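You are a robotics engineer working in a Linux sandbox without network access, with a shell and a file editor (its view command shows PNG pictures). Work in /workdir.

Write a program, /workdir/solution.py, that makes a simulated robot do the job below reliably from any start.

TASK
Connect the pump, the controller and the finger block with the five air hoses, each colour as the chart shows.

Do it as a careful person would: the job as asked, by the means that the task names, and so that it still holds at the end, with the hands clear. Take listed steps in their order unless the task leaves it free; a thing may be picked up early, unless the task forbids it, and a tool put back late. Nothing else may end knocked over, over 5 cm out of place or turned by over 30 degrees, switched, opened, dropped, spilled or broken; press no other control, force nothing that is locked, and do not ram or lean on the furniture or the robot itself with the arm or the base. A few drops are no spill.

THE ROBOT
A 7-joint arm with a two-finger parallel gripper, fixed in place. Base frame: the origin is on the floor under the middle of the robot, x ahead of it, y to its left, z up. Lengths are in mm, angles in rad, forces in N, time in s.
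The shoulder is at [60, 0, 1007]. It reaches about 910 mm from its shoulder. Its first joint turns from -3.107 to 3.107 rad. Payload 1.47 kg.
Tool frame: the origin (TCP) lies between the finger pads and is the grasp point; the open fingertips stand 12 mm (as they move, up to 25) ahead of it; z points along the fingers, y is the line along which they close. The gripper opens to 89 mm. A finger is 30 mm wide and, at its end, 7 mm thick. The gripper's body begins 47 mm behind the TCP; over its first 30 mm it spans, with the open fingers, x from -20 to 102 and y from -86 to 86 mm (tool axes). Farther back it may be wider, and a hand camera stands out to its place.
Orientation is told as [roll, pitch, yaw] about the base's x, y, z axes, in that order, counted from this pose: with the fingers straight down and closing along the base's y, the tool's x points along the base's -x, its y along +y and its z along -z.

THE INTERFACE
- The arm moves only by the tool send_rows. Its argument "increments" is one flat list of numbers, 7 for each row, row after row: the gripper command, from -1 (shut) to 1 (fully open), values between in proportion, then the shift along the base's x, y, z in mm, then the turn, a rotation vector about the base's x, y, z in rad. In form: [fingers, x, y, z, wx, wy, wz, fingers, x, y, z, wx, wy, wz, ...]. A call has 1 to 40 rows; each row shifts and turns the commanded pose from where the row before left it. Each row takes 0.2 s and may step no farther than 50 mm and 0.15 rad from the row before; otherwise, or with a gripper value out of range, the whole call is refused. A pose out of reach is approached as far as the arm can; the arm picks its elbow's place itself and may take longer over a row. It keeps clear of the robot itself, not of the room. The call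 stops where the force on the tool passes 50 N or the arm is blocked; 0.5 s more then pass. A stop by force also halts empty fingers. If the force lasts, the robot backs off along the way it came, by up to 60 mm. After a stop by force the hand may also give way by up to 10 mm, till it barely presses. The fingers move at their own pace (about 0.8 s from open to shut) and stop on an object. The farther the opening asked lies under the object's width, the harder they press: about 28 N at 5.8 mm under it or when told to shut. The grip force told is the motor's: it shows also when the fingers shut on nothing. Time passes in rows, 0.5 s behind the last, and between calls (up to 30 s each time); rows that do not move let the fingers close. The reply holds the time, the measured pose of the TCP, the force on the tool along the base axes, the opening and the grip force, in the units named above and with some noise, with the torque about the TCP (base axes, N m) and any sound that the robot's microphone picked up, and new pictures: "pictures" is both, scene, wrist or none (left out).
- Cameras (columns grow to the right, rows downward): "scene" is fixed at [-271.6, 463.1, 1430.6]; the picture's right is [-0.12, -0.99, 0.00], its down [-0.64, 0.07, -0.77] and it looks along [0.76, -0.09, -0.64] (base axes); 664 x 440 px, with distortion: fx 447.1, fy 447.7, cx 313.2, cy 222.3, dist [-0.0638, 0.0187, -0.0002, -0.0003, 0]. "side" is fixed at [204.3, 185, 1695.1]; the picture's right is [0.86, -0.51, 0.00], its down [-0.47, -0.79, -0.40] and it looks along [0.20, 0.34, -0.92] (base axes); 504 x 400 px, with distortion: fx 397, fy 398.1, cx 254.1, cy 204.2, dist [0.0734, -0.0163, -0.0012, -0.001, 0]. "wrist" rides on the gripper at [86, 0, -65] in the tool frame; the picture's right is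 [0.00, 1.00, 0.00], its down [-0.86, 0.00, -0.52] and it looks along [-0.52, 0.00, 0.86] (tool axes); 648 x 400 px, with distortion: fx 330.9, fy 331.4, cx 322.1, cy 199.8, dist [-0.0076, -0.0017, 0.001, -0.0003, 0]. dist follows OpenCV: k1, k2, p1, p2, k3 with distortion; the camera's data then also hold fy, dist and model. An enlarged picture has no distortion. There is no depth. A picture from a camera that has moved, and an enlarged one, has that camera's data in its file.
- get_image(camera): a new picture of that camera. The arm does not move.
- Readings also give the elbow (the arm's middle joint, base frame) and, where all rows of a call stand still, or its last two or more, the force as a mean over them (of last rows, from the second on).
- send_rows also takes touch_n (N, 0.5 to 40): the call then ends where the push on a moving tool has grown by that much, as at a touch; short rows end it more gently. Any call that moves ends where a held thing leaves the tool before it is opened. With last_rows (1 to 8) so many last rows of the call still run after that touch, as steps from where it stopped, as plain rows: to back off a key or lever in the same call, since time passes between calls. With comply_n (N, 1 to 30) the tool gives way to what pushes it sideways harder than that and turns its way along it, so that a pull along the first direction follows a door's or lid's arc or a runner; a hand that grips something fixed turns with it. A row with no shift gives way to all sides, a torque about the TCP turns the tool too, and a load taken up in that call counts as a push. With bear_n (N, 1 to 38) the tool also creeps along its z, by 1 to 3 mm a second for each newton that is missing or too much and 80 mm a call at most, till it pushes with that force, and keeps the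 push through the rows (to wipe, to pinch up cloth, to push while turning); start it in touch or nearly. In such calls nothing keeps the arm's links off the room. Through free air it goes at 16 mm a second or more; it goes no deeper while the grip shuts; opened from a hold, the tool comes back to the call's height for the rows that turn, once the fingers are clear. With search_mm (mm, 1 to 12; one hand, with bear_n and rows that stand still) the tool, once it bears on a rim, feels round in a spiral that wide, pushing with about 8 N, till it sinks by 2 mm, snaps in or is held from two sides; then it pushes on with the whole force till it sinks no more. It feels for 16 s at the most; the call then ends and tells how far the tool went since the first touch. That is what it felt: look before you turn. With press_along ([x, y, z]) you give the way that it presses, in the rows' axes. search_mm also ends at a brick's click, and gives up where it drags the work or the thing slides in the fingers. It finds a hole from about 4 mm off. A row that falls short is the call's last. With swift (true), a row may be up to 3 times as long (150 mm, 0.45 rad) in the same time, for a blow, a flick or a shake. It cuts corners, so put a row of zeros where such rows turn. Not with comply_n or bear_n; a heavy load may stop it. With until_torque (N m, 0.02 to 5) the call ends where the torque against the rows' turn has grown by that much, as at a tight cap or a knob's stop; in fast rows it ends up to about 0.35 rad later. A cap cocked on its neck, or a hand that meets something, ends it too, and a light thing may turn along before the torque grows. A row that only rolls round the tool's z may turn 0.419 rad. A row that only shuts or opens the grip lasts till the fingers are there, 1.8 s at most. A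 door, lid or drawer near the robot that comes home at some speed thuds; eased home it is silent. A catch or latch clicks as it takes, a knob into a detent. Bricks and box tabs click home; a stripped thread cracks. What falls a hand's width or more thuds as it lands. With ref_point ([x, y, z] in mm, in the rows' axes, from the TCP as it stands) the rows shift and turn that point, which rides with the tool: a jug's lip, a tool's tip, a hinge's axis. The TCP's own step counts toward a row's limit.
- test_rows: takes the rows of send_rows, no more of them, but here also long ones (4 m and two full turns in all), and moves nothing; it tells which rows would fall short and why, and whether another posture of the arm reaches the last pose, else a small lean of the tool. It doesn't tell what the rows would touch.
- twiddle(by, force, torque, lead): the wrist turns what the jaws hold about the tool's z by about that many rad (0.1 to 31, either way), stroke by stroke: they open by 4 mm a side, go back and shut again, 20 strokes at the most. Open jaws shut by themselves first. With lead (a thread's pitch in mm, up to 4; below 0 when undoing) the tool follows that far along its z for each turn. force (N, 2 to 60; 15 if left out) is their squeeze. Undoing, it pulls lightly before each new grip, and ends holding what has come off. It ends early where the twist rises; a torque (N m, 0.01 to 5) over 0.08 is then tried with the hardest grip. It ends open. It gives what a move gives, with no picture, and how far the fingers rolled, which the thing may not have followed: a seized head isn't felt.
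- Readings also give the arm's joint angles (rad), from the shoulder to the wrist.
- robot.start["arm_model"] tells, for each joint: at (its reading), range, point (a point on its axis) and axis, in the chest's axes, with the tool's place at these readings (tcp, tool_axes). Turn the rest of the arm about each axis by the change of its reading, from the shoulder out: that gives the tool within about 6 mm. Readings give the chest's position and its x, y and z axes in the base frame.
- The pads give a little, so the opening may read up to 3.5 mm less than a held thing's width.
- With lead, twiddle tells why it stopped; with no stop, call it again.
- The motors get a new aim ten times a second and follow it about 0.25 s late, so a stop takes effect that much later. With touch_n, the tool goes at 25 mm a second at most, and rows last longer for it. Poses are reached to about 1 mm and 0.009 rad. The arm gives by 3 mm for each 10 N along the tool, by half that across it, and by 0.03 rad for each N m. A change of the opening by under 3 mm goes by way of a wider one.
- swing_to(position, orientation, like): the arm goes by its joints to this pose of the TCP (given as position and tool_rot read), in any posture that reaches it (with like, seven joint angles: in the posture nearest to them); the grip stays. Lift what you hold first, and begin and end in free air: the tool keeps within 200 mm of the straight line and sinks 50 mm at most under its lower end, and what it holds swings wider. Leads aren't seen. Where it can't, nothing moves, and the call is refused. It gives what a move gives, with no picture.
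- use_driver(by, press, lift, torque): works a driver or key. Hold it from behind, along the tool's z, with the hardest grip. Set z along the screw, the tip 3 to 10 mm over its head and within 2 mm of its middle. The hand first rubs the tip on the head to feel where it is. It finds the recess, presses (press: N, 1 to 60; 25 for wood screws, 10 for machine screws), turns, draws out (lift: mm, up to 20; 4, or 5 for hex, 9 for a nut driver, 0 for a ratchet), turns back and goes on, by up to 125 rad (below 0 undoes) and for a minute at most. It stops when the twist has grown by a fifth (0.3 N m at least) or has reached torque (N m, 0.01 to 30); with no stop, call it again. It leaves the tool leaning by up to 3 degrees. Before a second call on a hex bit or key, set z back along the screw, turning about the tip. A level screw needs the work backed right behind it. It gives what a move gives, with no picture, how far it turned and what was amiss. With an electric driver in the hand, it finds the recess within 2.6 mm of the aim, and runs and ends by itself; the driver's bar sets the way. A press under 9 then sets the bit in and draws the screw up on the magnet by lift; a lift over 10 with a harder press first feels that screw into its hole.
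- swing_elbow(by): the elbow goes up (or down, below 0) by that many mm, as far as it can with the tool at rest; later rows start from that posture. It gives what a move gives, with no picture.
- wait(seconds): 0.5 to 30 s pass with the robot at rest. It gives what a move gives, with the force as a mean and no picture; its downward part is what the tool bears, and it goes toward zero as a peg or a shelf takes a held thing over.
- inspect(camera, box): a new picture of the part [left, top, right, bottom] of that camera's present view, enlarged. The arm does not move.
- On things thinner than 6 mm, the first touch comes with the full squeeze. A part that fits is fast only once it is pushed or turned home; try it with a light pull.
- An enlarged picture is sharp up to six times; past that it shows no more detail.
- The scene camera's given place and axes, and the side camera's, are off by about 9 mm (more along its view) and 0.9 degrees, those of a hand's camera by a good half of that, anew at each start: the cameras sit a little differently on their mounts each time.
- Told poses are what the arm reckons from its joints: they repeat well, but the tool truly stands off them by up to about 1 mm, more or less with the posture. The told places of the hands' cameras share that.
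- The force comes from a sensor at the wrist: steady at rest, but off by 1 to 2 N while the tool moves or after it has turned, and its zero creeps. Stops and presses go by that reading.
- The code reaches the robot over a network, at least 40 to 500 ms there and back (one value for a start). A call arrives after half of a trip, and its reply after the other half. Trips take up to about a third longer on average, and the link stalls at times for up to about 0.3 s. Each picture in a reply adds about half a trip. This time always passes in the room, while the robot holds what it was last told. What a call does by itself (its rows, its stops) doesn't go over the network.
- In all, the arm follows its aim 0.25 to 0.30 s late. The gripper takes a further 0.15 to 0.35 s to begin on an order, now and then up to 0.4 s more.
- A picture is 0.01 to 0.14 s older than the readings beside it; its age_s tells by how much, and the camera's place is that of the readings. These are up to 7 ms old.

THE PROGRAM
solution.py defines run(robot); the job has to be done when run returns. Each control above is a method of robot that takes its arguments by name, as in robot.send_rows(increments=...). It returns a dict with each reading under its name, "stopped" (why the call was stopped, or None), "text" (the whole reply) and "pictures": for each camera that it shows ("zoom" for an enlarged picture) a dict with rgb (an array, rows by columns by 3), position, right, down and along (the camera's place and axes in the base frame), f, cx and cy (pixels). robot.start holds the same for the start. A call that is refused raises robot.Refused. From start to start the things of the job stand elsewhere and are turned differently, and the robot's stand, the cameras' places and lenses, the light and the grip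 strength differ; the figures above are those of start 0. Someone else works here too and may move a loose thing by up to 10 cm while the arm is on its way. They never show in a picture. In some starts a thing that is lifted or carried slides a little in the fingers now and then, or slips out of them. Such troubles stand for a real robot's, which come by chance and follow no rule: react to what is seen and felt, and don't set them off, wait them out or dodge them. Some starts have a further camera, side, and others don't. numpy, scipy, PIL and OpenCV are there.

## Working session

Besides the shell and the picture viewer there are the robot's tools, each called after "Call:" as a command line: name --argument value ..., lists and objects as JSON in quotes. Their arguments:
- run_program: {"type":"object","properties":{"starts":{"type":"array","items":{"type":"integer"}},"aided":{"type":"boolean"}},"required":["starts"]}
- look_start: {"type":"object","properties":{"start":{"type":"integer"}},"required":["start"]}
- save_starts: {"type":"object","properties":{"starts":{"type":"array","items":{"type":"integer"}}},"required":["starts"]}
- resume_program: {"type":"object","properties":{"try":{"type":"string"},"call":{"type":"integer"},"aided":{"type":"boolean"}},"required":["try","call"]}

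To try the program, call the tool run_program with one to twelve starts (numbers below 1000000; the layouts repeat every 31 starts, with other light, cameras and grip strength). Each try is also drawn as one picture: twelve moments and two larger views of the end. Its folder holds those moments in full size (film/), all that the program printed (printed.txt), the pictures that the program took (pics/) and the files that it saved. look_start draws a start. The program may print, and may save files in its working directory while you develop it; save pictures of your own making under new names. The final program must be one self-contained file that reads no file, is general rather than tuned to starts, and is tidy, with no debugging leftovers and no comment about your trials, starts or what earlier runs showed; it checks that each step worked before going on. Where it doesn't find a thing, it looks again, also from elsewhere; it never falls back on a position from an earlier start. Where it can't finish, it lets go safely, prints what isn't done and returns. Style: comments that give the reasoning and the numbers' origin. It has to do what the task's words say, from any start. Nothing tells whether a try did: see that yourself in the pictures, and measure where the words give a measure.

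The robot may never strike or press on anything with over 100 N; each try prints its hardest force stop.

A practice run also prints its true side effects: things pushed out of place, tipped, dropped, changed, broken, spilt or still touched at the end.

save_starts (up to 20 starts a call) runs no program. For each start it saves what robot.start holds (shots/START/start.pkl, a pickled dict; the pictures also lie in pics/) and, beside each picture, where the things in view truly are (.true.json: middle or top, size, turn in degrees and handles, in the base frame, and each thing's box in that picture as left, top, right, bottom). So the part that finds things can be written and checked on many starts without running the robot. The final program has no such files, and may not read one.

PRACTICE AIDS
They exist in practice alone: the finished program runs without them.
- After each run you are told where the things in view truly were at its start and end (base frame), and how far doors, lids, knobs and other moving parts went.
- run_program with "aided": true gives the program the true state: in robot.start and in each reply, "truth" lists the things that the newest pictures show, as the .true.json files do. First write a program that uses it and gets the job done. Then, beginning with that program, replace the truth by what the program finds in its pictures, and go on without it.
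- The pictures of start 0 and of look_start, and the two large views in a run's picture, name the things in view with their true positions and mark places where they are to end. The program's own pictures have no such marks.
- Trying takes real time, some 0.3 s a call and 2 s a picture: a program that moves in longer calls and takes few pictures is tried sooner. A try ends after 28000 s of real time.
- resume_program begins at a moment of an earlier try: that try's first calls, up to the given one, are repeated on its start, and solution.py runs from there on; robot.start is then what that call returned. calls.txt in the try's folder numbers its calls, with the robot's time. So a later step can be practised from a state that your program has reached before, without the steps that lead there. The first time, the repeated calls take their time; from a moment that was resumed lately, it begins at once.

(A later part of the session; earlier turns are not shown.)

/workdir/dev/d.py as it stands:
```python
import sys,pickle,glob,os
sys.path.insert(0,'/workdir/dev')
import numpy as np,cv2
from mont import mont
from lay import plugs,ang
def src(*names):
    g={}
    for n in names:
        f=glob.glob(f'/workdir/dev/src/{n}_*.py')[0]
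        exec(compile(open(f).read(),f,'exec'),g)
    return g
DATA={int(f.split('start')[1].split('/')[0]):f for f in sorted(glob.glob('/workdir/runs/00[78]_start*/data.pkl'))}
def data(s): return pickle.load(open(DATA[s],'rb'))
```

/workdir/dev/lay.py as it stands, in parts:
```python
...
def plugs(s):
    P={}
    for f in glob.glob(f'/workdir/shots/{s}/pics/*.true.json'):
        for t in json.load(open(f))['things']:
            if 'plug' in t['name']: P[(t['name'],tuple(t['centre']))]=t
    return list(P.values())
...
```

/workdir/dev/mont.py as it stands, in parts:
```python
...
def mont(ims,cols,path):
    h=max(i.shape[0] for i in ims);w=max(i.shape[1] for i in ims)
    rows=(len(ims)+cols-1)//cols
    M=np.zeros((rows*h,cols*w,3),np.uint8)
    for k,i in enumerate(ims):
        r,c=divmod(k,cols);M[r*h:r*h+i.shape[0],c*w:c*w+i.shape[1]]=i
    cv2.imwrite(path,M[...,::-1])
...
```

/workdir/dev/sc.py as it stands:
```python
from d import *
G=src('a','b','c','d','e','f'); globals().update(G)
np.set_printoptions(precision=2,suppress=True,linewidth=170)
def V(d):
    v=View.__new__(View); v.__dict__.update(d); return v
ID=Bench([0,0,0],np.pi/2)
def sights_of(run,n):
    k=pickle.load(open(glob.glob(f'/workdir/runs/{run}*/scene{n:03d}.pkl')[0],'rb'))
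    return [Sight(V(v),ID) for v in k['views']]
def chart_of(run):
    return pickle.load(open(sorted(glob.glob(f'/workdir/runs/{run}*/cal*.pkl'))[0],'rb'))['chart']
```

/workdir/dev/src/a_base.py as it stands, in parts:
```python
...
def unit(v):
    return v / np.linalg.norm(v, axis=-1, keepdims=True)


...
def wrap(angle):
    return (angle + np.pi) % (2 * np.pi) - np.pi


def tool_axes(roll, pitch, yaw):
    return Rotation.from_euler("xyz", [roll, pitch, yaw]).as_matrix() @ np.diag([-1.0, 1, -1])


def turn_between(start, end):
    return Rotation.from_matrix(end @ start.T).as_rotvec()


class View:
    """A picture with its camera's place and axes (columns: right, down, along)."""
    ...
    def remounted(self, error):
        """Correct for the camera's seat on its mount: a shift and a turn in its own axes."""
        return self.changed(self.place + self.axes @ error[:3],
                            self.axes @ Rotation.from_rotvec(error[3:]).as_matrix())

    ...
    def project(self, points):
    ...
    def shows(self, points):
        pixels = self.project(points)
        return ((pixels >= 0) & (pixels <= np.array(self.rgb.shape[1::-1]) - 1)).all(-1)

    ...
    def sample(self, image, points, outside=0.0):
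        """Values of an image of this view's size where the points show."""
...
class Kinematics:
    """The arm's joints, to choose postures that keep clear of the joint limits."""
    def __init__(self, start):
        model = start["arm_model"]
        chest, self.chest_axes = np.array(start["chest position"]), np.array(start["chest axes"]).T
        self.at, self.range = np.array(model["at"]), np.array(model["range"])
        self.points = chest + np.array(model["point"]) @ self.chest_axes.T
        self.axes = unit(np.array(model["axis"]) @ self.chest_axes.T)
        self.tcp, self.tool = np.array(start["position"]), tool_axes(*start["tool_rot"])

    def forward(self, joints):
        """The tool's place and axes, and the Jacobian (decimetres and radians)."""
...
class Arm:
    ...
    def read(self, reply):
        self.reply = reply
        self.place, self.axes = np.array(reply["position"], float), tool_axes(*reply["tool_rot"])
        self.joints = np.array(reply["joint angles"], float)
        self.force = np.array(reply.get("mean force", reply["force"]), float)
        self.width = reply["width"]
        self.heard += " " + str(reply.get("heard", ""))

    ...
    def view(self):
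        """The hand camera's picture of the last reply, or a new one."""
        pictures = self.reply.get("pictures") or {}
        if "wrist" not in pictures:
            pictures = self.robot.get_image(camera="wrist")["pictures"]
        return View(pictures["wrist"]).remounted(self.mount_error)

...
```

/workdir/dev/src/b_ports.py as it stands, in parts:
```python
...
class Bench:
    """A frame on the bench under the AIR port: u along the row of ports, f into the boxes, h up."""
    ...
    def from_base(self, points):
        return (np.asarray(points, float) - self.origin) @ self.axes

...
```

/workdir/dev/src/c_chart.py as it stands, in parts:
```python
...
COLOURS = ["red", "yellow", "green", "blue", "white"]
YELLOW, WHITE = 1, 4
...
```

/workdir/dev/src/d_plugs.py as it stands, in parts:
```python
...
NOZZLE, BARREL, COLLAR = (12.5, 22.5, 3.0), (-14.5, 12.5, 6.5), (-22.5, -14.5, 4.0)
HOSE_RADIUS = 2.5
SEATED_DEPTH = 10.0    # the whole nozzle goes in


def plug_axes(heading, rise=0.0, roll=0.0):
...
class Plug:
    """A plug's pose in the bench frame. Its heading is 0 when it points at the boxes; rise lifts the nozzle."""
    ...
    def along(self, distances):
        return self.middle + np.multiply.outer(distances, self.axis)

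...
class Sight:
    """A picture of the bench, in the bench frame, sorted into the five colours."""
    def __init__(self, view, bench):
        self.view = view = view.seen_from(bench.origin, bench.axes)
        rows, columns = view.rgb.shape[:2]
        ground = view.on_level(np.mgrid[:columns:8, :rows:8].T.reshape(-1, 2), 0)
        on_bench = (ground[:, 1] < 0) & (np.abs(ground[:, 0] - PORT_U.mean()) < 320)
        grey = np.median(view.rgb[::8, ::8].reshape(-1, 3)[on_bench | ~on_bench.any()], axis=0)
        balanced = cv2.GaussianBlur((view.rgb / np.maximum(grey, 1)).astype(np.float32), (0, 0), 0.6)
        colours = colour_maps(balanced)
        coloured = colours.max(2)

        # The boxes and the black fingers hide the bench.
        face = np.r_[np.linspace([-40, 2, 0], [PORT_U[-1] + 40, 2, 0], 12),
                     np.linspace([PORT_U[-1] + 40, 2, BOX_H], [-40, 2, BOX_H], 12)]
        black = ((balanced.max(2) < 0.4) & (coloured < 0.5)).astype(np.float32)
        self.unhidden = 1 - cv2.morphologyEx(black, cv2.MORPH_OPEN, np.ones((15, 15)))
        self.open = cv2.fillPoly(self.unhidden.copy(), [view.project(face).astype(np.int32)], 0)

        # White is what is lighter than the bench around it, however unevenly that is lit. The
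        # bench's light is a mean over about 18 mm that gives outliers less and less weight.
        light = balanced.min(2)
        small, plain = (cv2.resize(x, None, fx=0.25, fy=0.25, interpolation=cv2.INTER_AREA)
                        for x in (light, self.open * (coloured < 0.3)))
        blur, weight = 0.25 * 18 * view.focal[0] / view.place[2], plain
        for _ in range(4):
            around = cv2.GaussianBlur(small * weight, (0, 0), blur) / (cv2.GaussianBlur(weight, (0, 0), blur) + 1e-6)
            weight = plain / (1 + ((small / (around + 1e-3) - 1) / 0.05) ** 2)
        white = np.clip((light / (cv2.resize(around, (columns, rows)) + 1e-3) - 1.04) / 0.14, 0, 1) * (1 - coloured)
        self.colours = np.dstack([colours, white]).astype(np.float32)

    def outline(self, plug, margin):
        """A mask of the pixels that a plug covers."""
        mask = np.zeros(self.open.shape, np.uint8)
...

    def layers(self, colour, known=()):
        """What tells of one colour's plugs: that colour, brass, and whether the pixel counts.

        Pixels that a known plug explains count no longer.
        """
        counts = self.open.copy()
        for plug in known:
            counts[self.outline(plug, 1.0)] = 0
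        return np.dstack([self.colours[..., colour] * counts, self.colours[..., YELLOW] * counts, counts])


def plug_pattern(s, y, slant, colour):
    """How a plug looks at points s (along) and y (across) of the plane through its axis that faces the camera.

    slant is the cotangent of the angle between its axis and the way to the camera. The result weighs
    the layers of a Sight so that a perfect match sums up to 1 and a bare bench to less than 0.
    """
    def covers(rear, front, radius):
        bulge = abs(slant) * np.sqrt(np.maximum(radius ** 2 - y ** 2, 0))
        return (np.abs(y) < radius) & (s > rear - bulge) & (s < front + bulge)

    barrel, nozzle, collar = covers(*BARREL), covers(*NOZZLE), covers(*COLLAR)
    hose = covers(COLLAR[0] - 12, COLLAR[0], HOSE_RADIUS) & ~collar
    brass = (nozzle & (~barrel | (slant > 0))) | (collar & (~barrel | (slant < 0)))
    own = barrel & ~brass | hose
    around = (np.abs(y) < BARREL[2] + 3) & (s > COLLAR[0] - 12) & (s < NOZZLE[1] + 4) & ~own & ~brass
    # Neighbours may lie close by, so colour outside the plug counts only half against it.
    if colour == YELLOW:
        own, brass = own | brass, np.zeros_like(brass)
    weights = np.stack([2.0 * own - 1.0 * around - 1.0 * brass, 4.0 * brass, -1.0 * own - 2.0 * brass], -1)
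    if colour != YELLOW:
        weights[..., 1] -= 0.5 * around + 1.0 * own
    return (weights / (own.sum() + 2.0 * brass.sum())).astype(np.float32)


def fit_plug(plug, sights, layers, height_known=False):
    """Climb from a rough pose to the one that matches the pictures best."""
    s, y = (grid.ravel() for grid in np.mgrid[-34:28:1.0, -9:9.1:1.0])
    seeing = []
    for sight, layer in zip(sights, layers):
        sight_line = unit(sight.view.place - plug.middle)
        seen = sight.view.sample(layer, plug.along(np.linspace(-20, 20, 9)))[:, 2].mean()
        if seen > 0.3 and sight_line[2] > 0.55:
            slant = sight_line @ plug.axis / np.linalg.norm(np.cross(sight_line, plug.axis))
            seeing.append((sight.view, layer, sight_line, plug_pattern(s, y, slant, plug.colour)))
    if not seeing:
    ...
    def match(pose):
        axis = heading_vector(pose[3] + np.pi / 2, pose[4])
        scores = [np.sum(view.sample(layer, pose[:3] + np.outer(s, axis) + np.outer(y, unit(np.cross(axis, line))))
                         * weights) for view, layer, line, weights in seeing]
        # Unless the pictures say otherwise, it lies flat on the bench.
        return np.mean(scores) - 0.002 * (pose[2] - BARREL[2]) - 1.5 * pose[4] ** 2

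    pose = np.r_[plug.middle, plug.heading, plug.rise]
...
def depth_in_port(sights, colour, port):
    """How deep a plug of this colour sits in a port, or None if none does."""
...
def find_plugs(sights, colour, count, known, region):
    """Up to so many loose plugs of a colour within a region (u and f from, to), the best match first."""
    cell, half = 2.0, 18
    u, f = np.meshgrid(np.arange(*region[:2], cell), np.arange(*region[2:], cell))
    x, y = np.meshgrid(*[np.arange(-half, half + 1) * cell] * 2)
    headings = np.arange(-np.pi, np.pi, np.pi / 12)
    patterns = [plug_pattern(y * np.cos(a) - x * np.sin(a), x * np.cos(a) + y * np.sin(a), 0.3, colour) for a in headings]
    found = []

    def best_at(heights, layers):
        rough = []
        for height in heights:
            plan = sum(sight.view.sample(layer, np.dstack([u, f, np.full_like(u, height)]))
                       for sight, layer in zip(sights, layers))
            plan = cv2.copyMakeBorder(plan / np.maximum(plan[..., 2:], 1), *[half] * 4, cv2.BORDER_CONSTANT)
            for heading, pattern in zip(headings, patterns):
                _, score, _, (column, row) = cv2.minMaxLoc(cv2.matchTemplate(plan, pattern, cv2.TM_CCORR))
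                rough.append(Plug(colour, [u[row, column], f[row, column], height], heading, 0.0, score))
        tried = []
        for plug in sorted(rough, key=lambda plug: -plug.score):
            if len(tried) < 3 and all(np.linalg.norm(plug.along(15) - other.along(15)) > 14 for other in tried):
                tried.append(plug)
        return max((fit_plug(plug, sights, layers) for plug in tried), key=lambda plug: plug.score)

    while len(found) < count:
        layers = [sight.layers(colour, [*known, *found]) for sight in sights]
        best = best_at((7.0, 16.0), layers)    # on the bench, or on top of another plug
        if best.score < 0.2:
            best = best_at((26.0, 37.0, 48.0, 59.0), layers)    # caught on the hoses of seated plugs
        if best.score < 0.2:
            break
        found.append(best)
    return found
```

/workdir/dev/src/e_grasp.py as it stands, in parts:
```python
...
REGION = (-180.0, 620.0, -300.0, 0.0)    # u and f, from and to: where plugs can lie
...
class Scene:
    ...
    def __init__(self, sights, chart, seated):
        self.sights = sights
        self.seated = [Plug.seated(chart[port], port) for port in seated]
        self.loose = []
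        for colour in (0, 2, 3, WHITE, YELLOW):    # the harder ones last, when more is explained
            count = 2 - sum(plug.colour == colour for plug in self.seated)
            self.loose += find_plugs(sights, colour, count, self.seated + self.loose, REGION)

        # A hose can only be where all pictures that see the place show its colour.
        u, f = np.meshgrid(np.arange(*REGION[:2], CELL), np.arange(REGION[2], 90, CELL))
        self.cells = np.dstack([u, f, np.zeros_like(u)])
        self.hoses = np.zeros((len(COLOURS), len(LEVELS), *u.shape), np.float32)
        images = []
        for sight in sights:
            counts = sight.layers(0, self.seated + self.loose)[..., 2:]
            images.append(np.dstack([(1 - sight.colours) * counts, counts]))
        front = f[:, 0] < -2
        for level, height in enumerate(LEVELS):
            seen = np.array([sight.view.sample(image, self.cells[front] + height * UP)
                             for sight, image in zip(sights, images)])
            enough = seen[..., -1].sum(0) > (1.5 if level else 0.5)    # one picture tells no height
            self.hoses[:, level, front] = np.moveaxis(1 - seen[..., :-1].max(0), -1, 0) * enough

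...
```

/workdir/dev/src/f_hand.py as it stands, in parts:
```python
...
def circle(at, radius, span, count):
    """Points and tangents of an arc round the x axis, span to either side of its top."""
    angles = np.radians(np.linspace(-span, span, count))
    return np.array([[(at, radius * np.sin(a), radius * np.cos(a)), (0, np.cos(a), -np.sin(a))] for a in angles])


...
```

View /workdir/dev/v/a.png

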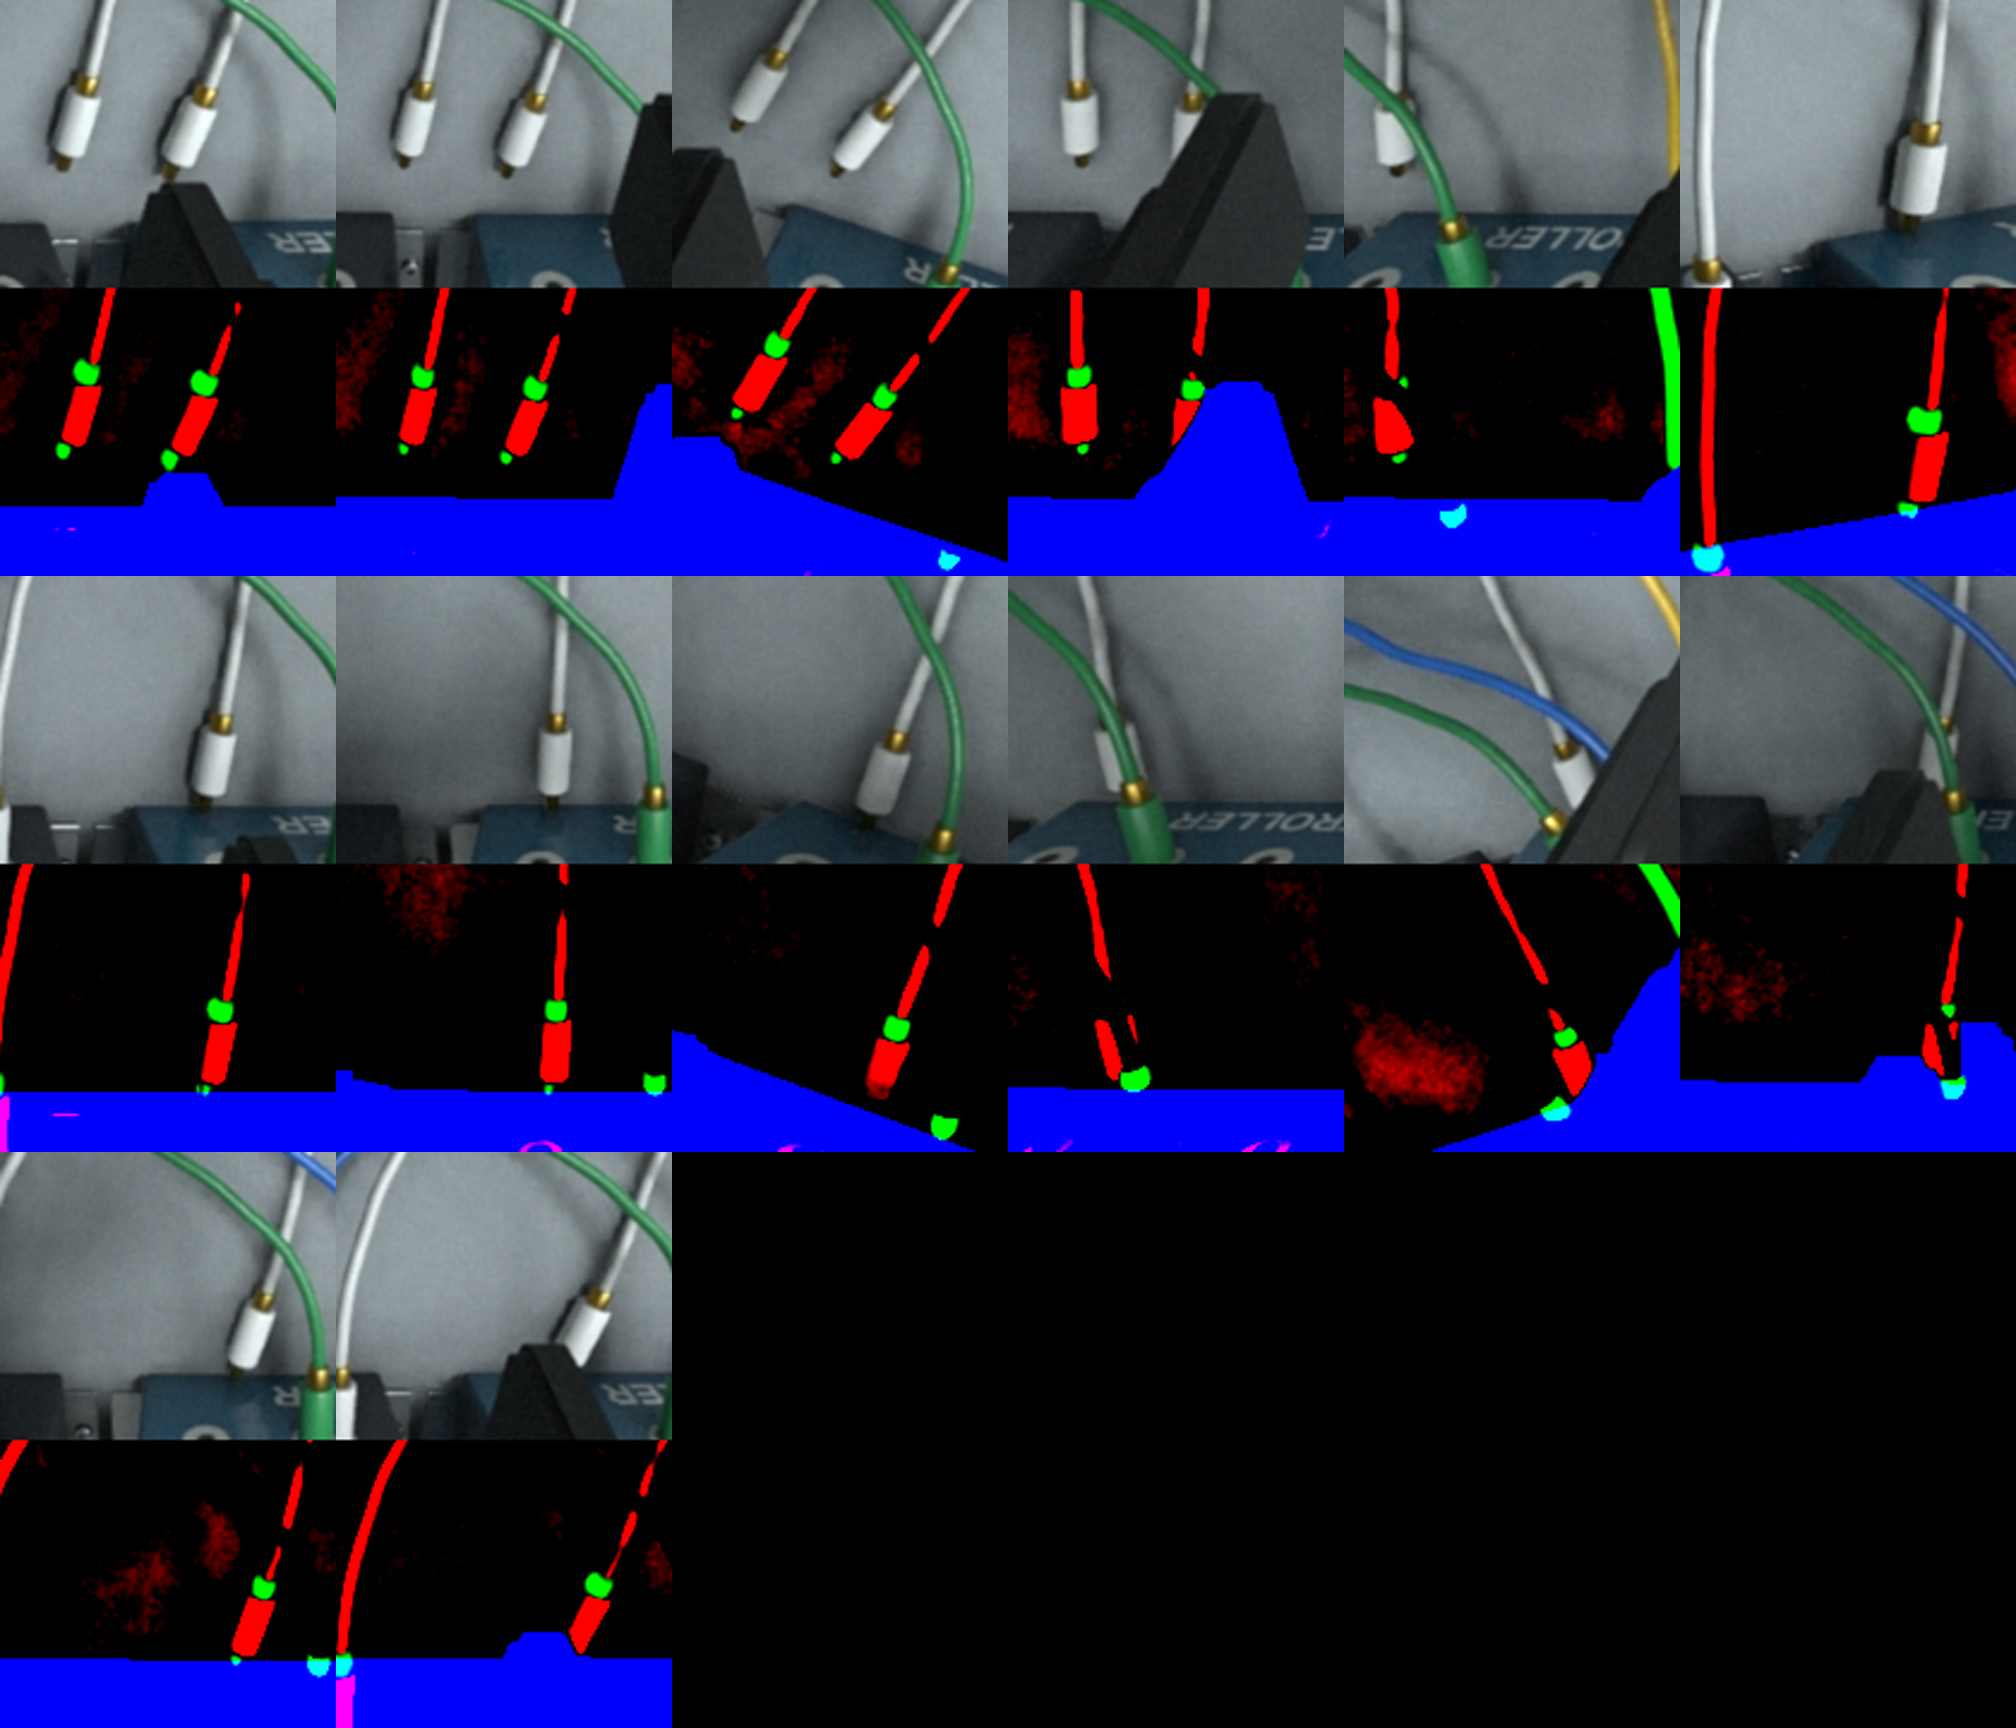

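```bash
cd /workdir/dev; nproc; python - <<'EOF'
def sub(f,a,b,n=1):
    s=open(f).read(); assert s.count(a)>=1,(f,a); open(f,'w').write(s.replace(a,b) if n==0 else s.replace(a,b,n))
sub('src/a_base.py','''        self.tcp, self.tool = np.array(start["position"]), tool_axes(*start["tool_rot"])
''','''        self.tcp = chest + self.chest_axes @ model["tcp"]
        self.tool = Rotation.from_matrix(self.chest_axes @ np.array(model["tool_axes"]).T).as_matrix()
''')
EOF
python - <<'EOF'
from d import *
G=src('a');globals().update(G)
for s in DATA:
    st=data(s)['start'];K=Kinematics(st); p,a,_=K.forward(np.array(st['joint angles'])); r=data(s)['sur'][1]; p2,a2,_=K.forward(np.array(r['joint angles']))
    print(s,(p-st['position']).round(1),turn_between(a,tool_axes(*st['tool_rot'])).round(3),np.round(st['tool_rot'],2),(p2-r['position']).round(1),turn_between(a2,tool_axes(*r['tool_rot'])).round(3))
EOF
cat > t18.py <<'EOF'
# margins of plug detection over all recorded surveys
from sc import *
import multiprocessing as mp, json
cv2.setNumThreads(1)
ch=[0, 1, 0, 1, 3, 2, 4, 4, 3, 2]
def one(key):
    if key[0]=='d':
        D=data(key[1]);B=Bench(D['origin'],D['heading']); S=[Sight(View(r['pictures']['wrist']).remounted(D['mount']),B) for r in D['sur']]
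    else: S=sights_of(*key)
    seated=[Plug.seated(ch[p],p) for p in range(10) if depth_in_port(S,ch[p],p) is not None]
    loose=[];false=[]
    for colour in (0,2,3,4,1):
        loose+=find_plugs(S,colour,2-sum(p.colour==colour for p in seated),seated+loose,REGION)
    if len(sys.argv)>1 and sys.argv[1]=='f':
        G['PLUG_MATCH']=-9
        false=[find_plugs(S,c,1,seated+loose,REGION)[0] for c in range(5)]
        G['PLUG_MATCH']=PLUG_MATCH
    return key,len(seated),[(p.colour,*p.middle,p.heading,p.score) for p in loose],[(p.colour,*p.middle,p.heading,p.score) for p in false]
keys=[('d',s) for s in DATA]
for r in (sys.argv[2:] or ('010','011')): keys+=[(r,int(f[-7:-4])) for f in sorted(glob.glob(f'/workdir/runs/{r}*/scene*.pkl')) if int(f[-7:-4])<345]
with mp.Pool(os.cpu_count()) as P: R=P.map(one,keys,1)
F=lambda q:'%s%.0f,%.0f^%.0f %.0f° %.2f'%(COLOURS[q[0]][0],*q[1:4],np.degrees(q[4]),q[5])
for key,n,L,X in R:
    print(key,'MISSING' if n+len(L)<10 else '', 'low:',F(min(L,key=lambda q:q[5])) if L else '', '| odd:',[F(q) for q in L if abs(q[4])>1.6 or q[3]>20],'| false:',F(max(X,key=lambda q:q[5])) if X else '')
EOF
python - <<'EOF'
def sub(f,a,b,n=1):
    s=open(f).read(); assert s.count(a)>=1,(f,a); open(f,'w').write(s.replace(a,b) if n==0 else s.replace(a,b,n))
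f='src/d_plugs.py'
sub(f,"best.score < 0.2","best.score < PLUG_MATCH",0)
sub(f,"SEATED_DEPTH = 10.0    # the whole nozzle goes in\n","SEATED_DEPTH = 10.0    # the whole nozzle goes in\nPLUG_MATCH = 0.25      # plugs match their pattern by 0.4 to 0.9, other things by less than 0.1\n")
sub(f,'''        Pixels that a known plug explains count no longer.
        """
        counts = self.open.copy()
''','''        Pixels that a known plug explains count no longer, nor do those of another colour's hose.
        """
        counts = self.open * (1 - self.others[colour])
''')
sub(f,'''        self.colours = np.dstack([colours, white]).astype(np.float32)
''','''        self.colours = np.dstack([colours, white]).astype(np.float32)
        self.others = [cv2.dilate(colours[..., [other for other in range(4) if other not in (colour, YELLOW)]].max(2),
                                  np.ones((2, 2))) for colour in range(len(COLOURS))]
''')
s=open(f).read()
a=s.index("    barrel, nozzle, collar = covers"); b=s.index("def fit_plug(")
s=s[:a]+'''    barrel, nozzle, collar = covers(*BARREL), covers(*NOZZLE), covers(*COLLAR)
    hose = covers(COLLAR[0] - 12, COLLAR[0], HOSE_RADIUS) & ~collar
    nozzle, collar = nozzle & (~barrel | (slant > 0)), collar & (~barrel | (slant < 0))
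    body = barrel & ~nozzle & ~collar
    around = (np.abs(y) < BARREL[2] + 3) & (s > COLLAR[0] - 12) & (s < NOZZLE[1] + 4) & ~(body | hose | nozzle | collar)
    # The hose tells front from rear; the nozzle lies in the shade, and white flanks are as dark as the bench.
    own = body * (1.0 - 0.8 * (colour == WHITE) * (np.abs(y) > 4.5)) + 1.5 * hose * (1.0 - 0.8 * (np.abs(y) > 1.5))
    brass = 2.0 * collar + 0.8 * nozzle
    # Neighbours may lie close by, so colour outside the plug counts only half against it.
    if colour == YELLOW:
        own, brass = own + (brass > 0), np.zeros_like(brass)
    weights = np.stack([2 * own - around - (brass > 0), 2 * brass - (colour != YELLOW) * (0.5 * around + own), -own - brass], -1)
    return (weights / (own + brass).sum()).astype(np.float32)


'''+s[b:]
s=s.replace('''        scores = [np.sum(view.sample(layer, pose[:3] + np.outer(s, axis) + np.outer(y, unit(np.cross(axis, line))))
                         * weights) for view, layer, line, weights in seeing]
        # Unless the pictures say otherwise, it lies flat on the bench.
        return np.mean(scores) - 0.002 * (pose[2] - BARREL[2]) - 1.5 * pose[4] ** 2
''','''        sums = sum((view.sample(layer, pose[:3] + np.outer(s, axis) + np.outer(y, unit(np.cross(axis, line))))
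                    * weights).sum(0) for view, layer, line, weights in seeing)
        # The score is a share of what could be seen. Unless the pictures say otherwise, it lies flat on the bench.
        return sums.sum() / max(0.1 * len(seeing) - 0.9 * sums[2], 0.9) - 0.002 * (pose[2] - BARREL[2]) - pose[4] ** 2
''')
open(f,'w').write(s)
sub('src/e_grasp.py','''            counts = sight.layers(0, self.seated + self.loose)[..., 2:]
''','''            counts = sight.unexplained(self.seated + self.loose)[..., None]
''')
sub(f,'''    def layers(self, colour, known=()):''','''    def unexplained(self, known):
        """The pixels that show the bench's surroundings, and none of the known plugs."""
        counts = self.open.copy()
        for plug in known:
            counts[self.outline(plug, 1.0)] = 0
        return counts

    def layers(self, colour, known=()):''')
sub(f,'''        counts = self.open * (1 - self.others[colour])
        for plug in known:
            counts[self.outline(plug, 1.0)] = 0
''','''        counts = self.unexplained(known) * (1 - self.others[colour])
''')
EOF
time python t18.py f
```

```text
2
35 [ 0.3  0.1 -0.2] [-0. -0.  0.] [0. 0. 0.] [ 0.6 -0.6  0.1] [0. 0. 0.]
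52 [ 0.3 -0.1  0.3] [ 0.  0. -0.] [-0.  0.  0.] [ 0.3  0.4 -0.1] [-0.  0. -0.]
37 [0.2 0.  0.1] [-0.  0. -0.] [0. 0. 0.] [ 0.3 -0.1  0.4] [-0. -0.  0.]
39 [-0.2 -0.1  0. ] [ 0. -0. -0.] [0. 0. 0.] [ 0.1 -0.2  0.1] [-0.  0.  0.]
43 [-0.1  0.4 -0. ] [ 0. -0.  0.] [0. 0. 0.] [-0.3  0.6  0.2] [0. 0. 0.]
48 [ 0.5 -0.5 -0. ] [0. 0. 0.] [0. 0. 0.] [-0.5  0.1 -0.2] [ 0. -0. -0.]
49 [ 0.2  0.7 -0. ] [-0. -0. -0.] [0. 0. 0.] [-0.1  0.3  0.2] [-0.  0. -0.]
53 [ 0.3  0.1 -0.3] [-0. -0.  0.] [0. 0. 0.] [ 0.5  0.4 -0.1] [-0.  0. -0.]
57 [0.4 0.1 0.5] [-0.  0. -0.] [0. 0. 0.] [-0.1 -0.1 -0.4] [ 0. -0. -0.]
58 [0.  0.2 0.1] [-0.  0. -0.] [0. 0. 0.] [-0.1  0.   0.1] [0. 0. 0.]
59 [ 0.2 -0.3 -0.2] [0. 0. 0.] [0. 0. 0.] [0.1 0.  0.1] [-0.  0.  0.]
60 [-0.2 -0.1 -0.3] [ 0.  0. -0.] [0. 0. 0.] [-0.5 -0.2 -0.6] [ 0. -0. -0.]
('d', 35)  low: b462,-47^9 -17° 0.51 | odd: [] | false: r106,-278^16 150° -1.00
('d', 52)  low: g216,-41^6 4° 0.53 | odd: [] | false: y179,-186^8 0° 0.24
('d', 37)  low: g164,-36^6 -8° 0.53 | odd: [] | false: r66,-274^16 165° -1.00
('d', 39)  low: g222,-47^6 -1° 0.52 | odd: [] | false: y-42,-213^7 -15° 0.04
('d', 43)  low: g243,-55^6 3° 0.55 | odd: [] | false: y-11,-168^8 152° 0.12
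('d', 48)  low: g204,-94^6 -33° 0.54 | odd: [] | false: y25,-217^16 30° 0.24
('d', 49)  low: b454,-58^7 -32° 0.54 | odd: [] | false: y43,-103^7 7° 0.13
('d', 53)  low: g152,-34^6 -19° 0.55 | odd: [] | false: y-15,-199^8 169° 0.17
('d', 57)  low: g236,-96^6 -4° 0.61 | odd: [] | false: y186,-251^6 0° 0.38
('d', 58)  low: g182,-78^6 14° 0.53 | odd: [] | false: y-0,-225^7 -12° 0.03
('d', 59)  low: g196,-80^6 -30° 0.49 | odd: [] | false: y67,-135^8 0° 0.36
('d', 60)  low: g182,-78^6 12° 0.45 | odd: [] | false: y60,-264^7 -150° 0.14
('010', 15)  low: g226,-67^6 14° 0.53 | odd: [] | false: y51,-202^7 167° 0.13
('010', 30)  low: g227,-67^6 13° 0.51 | odd: [] | false: y51,-202^7 167° 0.15
('010', 50)  low: w326,-45^7 -11° 0.48 | odd: [] | false: y-14,-276^7 165° 0.15
('010', 56)  low: g226,-67^6 14° 0.54 | odd: [] | false: y51,-202^7 168° 0.12
('010', 75)  low: g167,-50^6 22° 0.52 | odd: [] | false: y51,-203^6 167° 0.12
('010', 100) MISSING low: g167,-49^7 24° 0.47 | odd: [] | false: b580,-180^7 -77° 0.22
('010', 124) MISSING low: r86,-33^6 6° 0.62 | odd: [] | false: b590,-174^6 -75° 0.15
('010', 148) MISSING low: w320,-31^7 4° 0.53 | odd: [] | false: y38,-302^16 162° 0.04
('010', 170) MISSING low: r86,-32^6 7° 0.53 | odd: [] | false: y6,-194^6 168° 0.04
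('010', 191) MISSING low: r84,-29^6 8° 0.65 | odd: [] | false: y197,-225^8 -165° 0.14
('010', 212) MISSING low: r82,-24^6 13° 0.61 | odd: [] | false: y138,-229^14 165° 0.16
('011', 5) MISSING low: g166,-49^6 25° 0.47 | odd: [] | false: y50,-202^7 166° 0.14
('011', 11) MISSING low: g167,-49^7 25° 0.40 | odd: [] | false: b575,-179^9 -73° 0.22
('011', 28)  low: g167,-50^6 24° 0.48 | odd: [] | false: y-24,-310^7 163° 0.14
('011', 44)  low: g166,-48^7 25° 0.48 | odd: [] | false: r46,-288^16 -30° -1.00
('011', 52)  low: g166,-47^6 25° 0.40 | odd: [] | false: y-28,-322^8 168° 0.16
('011', 60)  low: g166,-47^6 26° 0.46 | odd: [] | false: y5,-193^6 167° 0.05
('011', 68)  low: g166,-47^6 26° 0.46 | odd: [] | false: y51,-203^6 168° 0.03
('011', 89)  low: w323,-46^7 -14° 0.52 | odd: [] | false: y50,-202^6 167° 0.14
('011', 109)  low: w323,-46^7 -13° 0.58 | odd: [] | false: y169,-277^8 -133° 0.38
('011', 118)  low: w323,-46^7 -13° 0.48 | odd: [] | false: y141,-254^6 60° 0.21
('011', 133) MISSING low: r84,-29^6 8° 0.63 | odd: [] | false: y159,-262^7 -120° 0.19
('011', 154) MISSING low: w315,-25^8 7° 0.54 | odd: [] | false: y141,-253^7 59° 0.19
('011', 162) MISSING low: w316,-25^7 6° 0.50 | odd: [] | false: y8,-118^8 43° 0.36
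('011', 179)  low: w309,-22^7 -1° 0.48 | odd: [] | false: y163,-260^16 -120° 0.17
('011', 195) MISSING low: w309,-23^7 12° 0.61 | odd: [] | false: y11,-121^7 43° 0.38
('011', 213)  low: w304,-22^8 2° 0.47 | odd: [] | false: y9,-119^7 43° 0.35
('011', 234)  low: w295,-22^8 165° 0.45 | odd: ['w295,-22^8 165° 0.45'] | false: y141,-253^6 60° 0.18
('011', 240)  low: w295,-22^8 167° 0.47 | odd: ['w295,-22^8 167° 0.47'] | false: y142,-254^6 60° 0.21
('011', 248)  low: w295,-21^7 -15° 0.46 | odd: [] | false: y46,-159^6 -138° 0.08
('011', 265) MISSING low: r84,-28^6 9° 0.59 | odd: [] | false: y174,-279^8 -132° 0.39
('011', 282)  low: w232,-22^7 5° 0.39 | odd: [] | false: y10,-121^8 45° 0.33
('011', 299) MISSING low: r84,-29^6 8° 0.63 | odd: [] | false: y46,-159^6 -138° 0.08
('011', 307)  low: w179,-29^7 36° 0.34 | odd: [] | false: y10,-121^8 44° 0.35
('011', 317)  low: w178,-29^8 36° 0.35 | odd: [] | false: y9,-119^7 43° 0.38
('011', 325) MISSING low: r84,-29^7 8° 0.62 | odd: [] | false: y46,-159^6 -138° 0.08
('011', 333)  low: w179,-29^7 36° 0.33 | odd: [] | false: y171,-278^7 -131° 0.35
('011', 342) MISSING low: r84,-29^6 8° 0.56 | odd: [] | false: y8,-118^7 43° 0.37
real	2m31.267s
user	4m48.632s
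sys	0m1.780s
```

```bash
cd /workdir/dev; python - <<'EOF'
def sub(f,a,b,n=1):
    s=open(f).read(); assert s.count(a)>=1,(f,a); open(f,'w').write(s.replace(a,b) if n==0 else s.replace(a,b,n))
f='src/d_plugs.py'
sub(f,'''        return max((fit_plug(plug, sights, layers) for plug in tried), key=lambda plug: plug.score)
''','''        best = max((fit_plug(plug, sights, layers) for plug in tried), key=lambda plug: plug.score)
        turned = fit_plug(Plug(colour, best.along(BARREL[0] + BARREL[1]), best.heading + np.pi, -best.rise), sights, layers)
        return max(best, turned, key=lambda plug: plug.score)
''')
sub(f,"best.score < PLUG_MATCH","best.score < least",0)
sub(f,"    found = []\n\n    def best_at","    found, least = [], PLUG_MATCH + 0.2 * (colour == YELLOW)    # two strands of yellow hose look much like a plug\n\n    def best_at")
s=open('t18.py').read()
s=s.replace("for key,n,L,X in R:","print([round(min(q[5] for _,_,L,_ in R for q in L if q[0]==c),2) for c in range(5)])\nfor key,n,L,X in R:\n  if n+len(L)<10 or X or any(abs(q[4])>1.6 or q[3]>20 or q[5]<0.4 for q in L):")
open('t18.py','w').write(s)
EOF
time python t18.py n 011 | cut -c1-150
```

```text
[np.float64(0.54), np.float64(0.67), np.float64(0.4), np.float64(0.51), np.float64(0.33)]
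('011', 5) MISSING low: g166,-49^6 25° 0.47 | odd: [] | false: 
('011', 11) MISSING low: g167,-49^7 25° 0.40 | odd: [] | false: 
('011', 133) MISSING low: r84,-29^6 8° 0.63 | odd: [] | false: 
('011', 154) MISSING low: w315,-25^8 7° 0.54 | odd: [] | false: 
('011', 162) MISSING low: w316,-25^7 6° 0.50 | odd: [] | false: 
('011', 195) MISSING low: w309,-23^7 12° 0.61 | odd: [] | false: 
('011', 234)  low: w295,-22^8 165° 0.45 | odd: ['w295,-22^8 165° 0.45'] | false: 
('011', 240)  low: w295,-22^8 167° 0.47 | odd: ['w295,-22^8 167° 0.47'] | false: 
('011', 265) MISSING low: r84,-28^6 9° 0.59 | odd: [] | false: 
('011', 282)  low: w232,-22^7 5° 0.39 | odd: [] | false: 
('011', 299) MISSING low: r84,-29^6 8° 0.63 | odd: [] | false: 
('011', 307)  low: w179,-29^7 36° 0.34 | odd: [] | false: 
('011', 317)  low: w178,-29^8 36° 0.35 | odd: [] | false: 
('011', 325) MISSING low: r84,-29^7 8° 0.62 | odd: [] | false: 
('011', 333)  low: w179,-29^7 36° 0.33 | odd: [] | false: 
('011', 342) MISSING low: r84,-29^6 8° 0.56 | odd: [] | false: 
real	1m11.547s
user	2m18.668s
sys	0m1.187s
```

```bash
cd /workdir/dev; python - <<'EOF'
def sub(f,a,b,n=1):
    s=open(f).read(); assert s.count(a)>=1,(f,a); open(f,'w').write(s.replace(a,b) if n==0 else s.replace(a,b,n))
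f='src/d_plugs.py'
sub(f,'''        # The score is a share of what could be seen. Unless the pictures say otherwise, it lies flat on the bench.
        return sums.sum() / max(0.1 * len(seeing) - 0.9 * sums[2], 0.9) - 0.002 * (pose[2] - BARREL[2]) - pose[4] ** 2
''','''        share = sums.sum() / max(0.1 * len(seeing) - 0.9 * sums[2], 0.9)    # of what could be seen
        # Unless the pictures say otherwise, it lies flat on the bench. Its hose cannot run into the boxes.
        return share - 0.002 * (pose[2] - BARREL[2]) - pose[4] ** 2 - 0.03 * max(pose[1] - 38 * axis[1], 0)
''')
EOF
time python t18.py n 011 | cut -c1-150 | grep -v MISS; cat t9.py | head -30
```

```text
[np.float64(0.54), np.float64(0.67), np.float64(0.4), np.float64(0.51), np.float64(0.33)]
('011', 282)  low: w232,-22^7 5° 0.39 | odd: [] | false: 
('011', 307)  low: w179,-29^7 36° 0.34 | odd: [] | false: 
('011', 317)  low: w178,-29^8 36° 0.35 | odd: [] | false: 
('011', 333)  low: w179,-29^7 36° 0.33 | odd: [] | false: 
from d import *
import time
G=src('a','b','c','d'); globals().update(G)
np.set_printoptions(precision=1,suppress=True,linewidth=170)
E=[]
for s in (map(int,sys.argv[1:]) if sys.argv[1:] else DATA):
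    D=data(s);B=Bench(D['origin'],D['heading']);t0=time.time()
    S=[Sight(View(r['pictures']['wrist']).remounted(D['mount']),B) for r in D['sur']]
    T=plugs(s%31); known=[]; txt=''
    for c in (0,2,3,4,1):
        F=find_plugs(S,c,3,known,(-130,600,-260,0)); known+=F[:2]
        txt+=' |'+COLOURS[c][0]
        for k,p in enumerate(F):
            if k==2: txt+=' X%.2f'%p.score; continue
            tt=min([t for t in T if t['name'][0]==COLOURS[c][0]],key=lambda t:np.linalg.norm(B.from_base(t['centre'])-p.middle))
            d=p.middle-B.from_base(tt['centre']); e=np.r_[d@p.axis,d@np.cross(p.axis,UP),d[2],np.degrees(wrap(p.heading+B.heading-ang(tt))),np.degrees(p.rise)-(90-tt['tilt'])]
            E.append(np.r_[c,e]); txt+=' %.2f'%p.score
            if np.abs(e/[2,2,2.5,4,6]).max()>1: txt+=str(e)
    print(s,txt,round(time.time()-t0,1))
E=np.array(E)
for c in range(5): print(c,np.median(E[E[:,0]==c,1:],0),E[E[:,0]==c,1:].std(0))
real	1m1.846s
user	2m0.254s
sys	0m0.941s
```

```bash
cd /workdir/dev; python t9.py | cut -c1-200
```

```text
35  |r 0.69 0.68 |g 0.58 0.56 |b 0.51 0.54 |w 0.67 0.65 |y 0.80 0.80 8.0
52  |r 0.70 0.55[-0.8 -0.1 -2.7  0.9  4.6] X0.35 |g 0.56 0.53 X0.35 |b 0.72 0.72 |w 0.61 0.60 |y 0.75[-2.1  0.4 -0.9  0.4  0. ] 0.75[-2.7  0.6 -0.9  0.   0. ] 7.3
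37  |r 0.65 0.64 |g 0.57 0.53 |b 0.71 0.74 |w 0.70 0.64 |y 0.83 0.82 8.1
39  |r 0.69 0.66[-2.  -0.5 -2.2  1.2  7.7] X0.31 |g 0.52 0.53 X0.31 |b 0.66 0.65 |w 0.67 0.60 |y 0.80 0.79 6.9
43  |r 0.66 0.62 |g 0.55 0.55 |b 0.65 0.61 |w 0.69 0.67 |y 0.78 0.78 8.3
48  |r 0.64 0.58 |g 0.55 0.54 |b 0.59 0.62 |w 0.61 0.60 |y 0.82[   0.3    0.8    1.2 -179.4    0. ] 0.81 8.2
49  |r 0.57 0.65 |g 0.62 0.61 |b 0.55[-4.7  4.   9.   1.   0. ] 0.54 |w 0.68 0.62 |y 0.82 0.81 8.2
53  |r 0.72 0.64 X0.39 |g 0.61 0.55 X0.39 |b 0.72 0.71 |w 0.62 0.60 |y 0.83 0.82 8.3
57  |r 0.65 0.63 X0.36 |g 0.62[-0.4  0.8 -0.1 -0.2 -6.4] 0.61 X0.36 |b 0.69 0.67 |w 0.67 0.64 |y 0.81 0.79 8.0
58  |r 0.62 0.61 X0.33 |g 0.55 0.53 X0.33 |b 0.67[ 0.4  0.5 -0.1  0.2 -6.4] 0.66 |w 0.60 0.56 |y 0.80 0.80 7.7
59  |r 0.71[ 1.4 -0.7  0.5  0.3 -6.6] 0.67 X0.28 |g 0.49 0.50 X0.28 |b 0.64 0.67 |w 0.66 0.60 |y 0.78 0.76 7.7
60  |r 0.61 0.57 |g 0.52[-0.4 -0.4  0.   0.6 -7.4] 0.45 |b 0.62 0.59 |w 0.59 0.57 |y 0.72 0.67 8.4
0 [-0.   0.4  0.1  0.1  0. ] [0.9 0.6 0.9 0.6 2.8]
1 [-0.8  0.5  0.1  0.4  0. ] [ 0.9  0.6  0.6 35.9  1.4]
2 [-0.   0.3  0.1  0.3  0. ] [0.7 0.6 0.6 0.5 1.9]
3 [-0.1  0.4  0.3 -0.5 -0.9] [1.3 0.9 1.8 0.6 1.7]
4 [-0.4  0.   0.6 -0.2 -1.7] [0.7 0.6 0.5 0.7 1. ]
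```

```bash
cd /workdir/dev; python - <<'EOF'
def sub(f,a,b,n=1):
    s=open(f).read(); assert s.count(a)>=1,(f,a); open(f,'w').write(s.replace(a,b) if n==0 else s.replace(a,b,n))
f='src/d_plugs.py'
sub(f,"(1 - self.others[colour])","(1 - 0.7 * self.others[colour])")
sub(f,"nor do those of another colour's hose.","and those of another colour's hose count little.")
sub(f,"np.mgrid[-34:28:1.0, -9:9.1:1.0]","np.mgrid[-40:36:1.0, -9:9.1:1.0]")
sub(f,"hose = covers(COLLAR[0] - 12, COLLAR[0], HOSE_RADIUS) & ~collar","hose = covers(COLLAR[0] - 16, COLLAR[0], HOSE_RADIUS) & ~collar")
sub(f,"& ~(body | hose | nozzle | collar)\n","& ~(body | hose | nozzle | collar)\n    around = around + 2.0 * ((np.abs(y) < HOSE_RADIUS) & (s > NOZZLE[1] + 3))\n")
EOF
python t9.py | cut -c1-200
```

```text
35  |r 0.70 0.69 |g 0.59 0.57 |b 0.53 0.56 |w 0.67 0.65 |y 0.81 0.80 9.0
52  |r 0.71 0.57[-0.8 -0.2 -2.9  0.9  4.6] |g 0.58 0.54 |b 0.73 0.73 |w 0.62 0.60 |y 0.76[-2.1  0.3 -0.9  0.4  0. ] 0.76[-2.4  0.6 -0.9  0.   0. ] 9.4
37  |r 0.66 0.65 |g 0.58 0.51 |b 0.72 0.75 |w 0.70 0.65 |y 0.83 0.83 9.1
39  |r 0.70 0.67[-2.  -0.2 -2.2  0.3  7.7] |g 0.53 0.53 |b 0.67 0.66 |w 0.67 0.61 |y 0.80 0.81 9.1
43  |r 0.64 0.64 |g 0.56 0.56 |b 0.67 0.63 |w 0.70[ 0.3 -0.4  0.6  0.6 -6.4] 0.68 |y 0.79 0.78 9.3
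48  |r 0.65 0.60 |g 0.56 0.55 |b 0.61 0.64 |w 0.62 0.60 |y 0.83[   0.3    0.8    1.2 -179.4    0. ] 0.82 9.8
49  |r 0.59 0.66 |g 0.63 0.62 |b 0.57[-4.7  4.   9.   1.   0. ] 0.56 |w 0.66 0.60 |y 0.83 0.82 9.7
53  |r 0.73 0.63 |g 0.62 0.55 |b 0.73 0.72 |w 0.62 0.60 |y 0.83 0.83 9.1
57  |r 0.64 0.60 |g 0.63 0.62 |b 0.70 0.68 |w 0.67 0.65 |y 0.82 0.80 9.2
58  |r 0.66 0.63 |g 0.55 0.54 |b 0.68[ 0.4  0.5 -0.1  0.2 -6.4] 0.67 |w 0.61 0.57 |y 0.81 0.81 9.3
59  |r 0.72[ 1.4 -0.7  0.5  0.3 -6.6] 0.68 |g 0.49 0.50 |b 0.68 0.66 |w 0.66 0.61 |y 0.79 0.77 9.2
60  |r 0.62 0.59 |g 0.54[-0.3 -0.5  0.   0.6 -7.4] 0.46 |b 0.63 0.61 |w 0.61 0.57 |y 0.73 0.68 9.1
0 [-0.   0.3  0.1  0.3  0. ] [0.9 0.5 1.  0.5 2.8]
1 [-0.6  0.5  0.1  0.4  0. ] [ 0.9  0.6  0.6 35.9  1.4]
2 [-0.   0.4  0.1  0.3  0. ] [0.7 0.6 0.6 0.7 1.8]
3 [-0.1  0.4  0.3 -0.5  0. ] [1.3 0.9 1.8 0.6 1.8]
4 [-0.4  0.1  0.6 -0.  -1.3] [0.7 0.6 0.5 0.6 1.3]
```

```bash
cd /workdir/dev; python - <<'EOF'
from sc import *
ims=[]
for s,c,at in ((48,1,[30,-135,6]),(49,3,[430,-40,6])):
    D=data(s);B=Bench(D['origin'],D['heading'])
    S=[Sight(View(r['pictures']['wrist']).remounted(D['mount']),B) for r in D['sur']]
    F=find_plugs(S,c,2,[],REGION)
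    for p in F: print(p.middle,np.degrees(p.heading),p.rise,p.score)
    for t in plugs(s%31):
        if t['name'][0]==COLOURS[c][0]: print('  true',B.from_base(t['centre']),np.degrees(wrap(ang(t)-B.heading)),t['tilt'])
    for si in S:
        if si.view.shows(F[0].middle):
            im=cv2.resize(si.view.rgb,None,fx=4,fy=4,interpolation=cv2.INTER_CUBIC)
            for p in F:
                for q in si.view.project(p.along([-22.5,-14.5,12.5,22.5])): cv2.circle(im,tuple((q*4+1.5).astype(int).tolist()),3,(255,0,255),-1)
            x,y=(si.view.project(F[0].middle)*4).astype(int); x=np.clip(x,200,2390);y=np.clip(y,200,1400); ims.append(im[y-200:y+200,x-200:x+200])
mont(ims,4,'v/a.png')
EOF
```

```text
[ -11.45 -132.15    7.  ] 47.578310078088826 0.0 0.8275350203514099
[ -33.97 -140.4     7.  ] 38.12450645843024 0.0 0.815358745098114
  true [ -11.73 -132.92    5.76] -132.9732984968438 90
  true [ -35.06 -140.71    6.76] 38.026701503156204 91
[415.94 -40.56  16.  ] -29.999999999999915 0.0 0.5655679640769958
[454.33 -58.2    6.5 ] -30.859436692696157 0.0 0.5615454912185669
  true [414.84 -34.52   6.97] -31.041041267172037 90
  true [454.42 -58.59   6.97] -31.041041267172037 90
```

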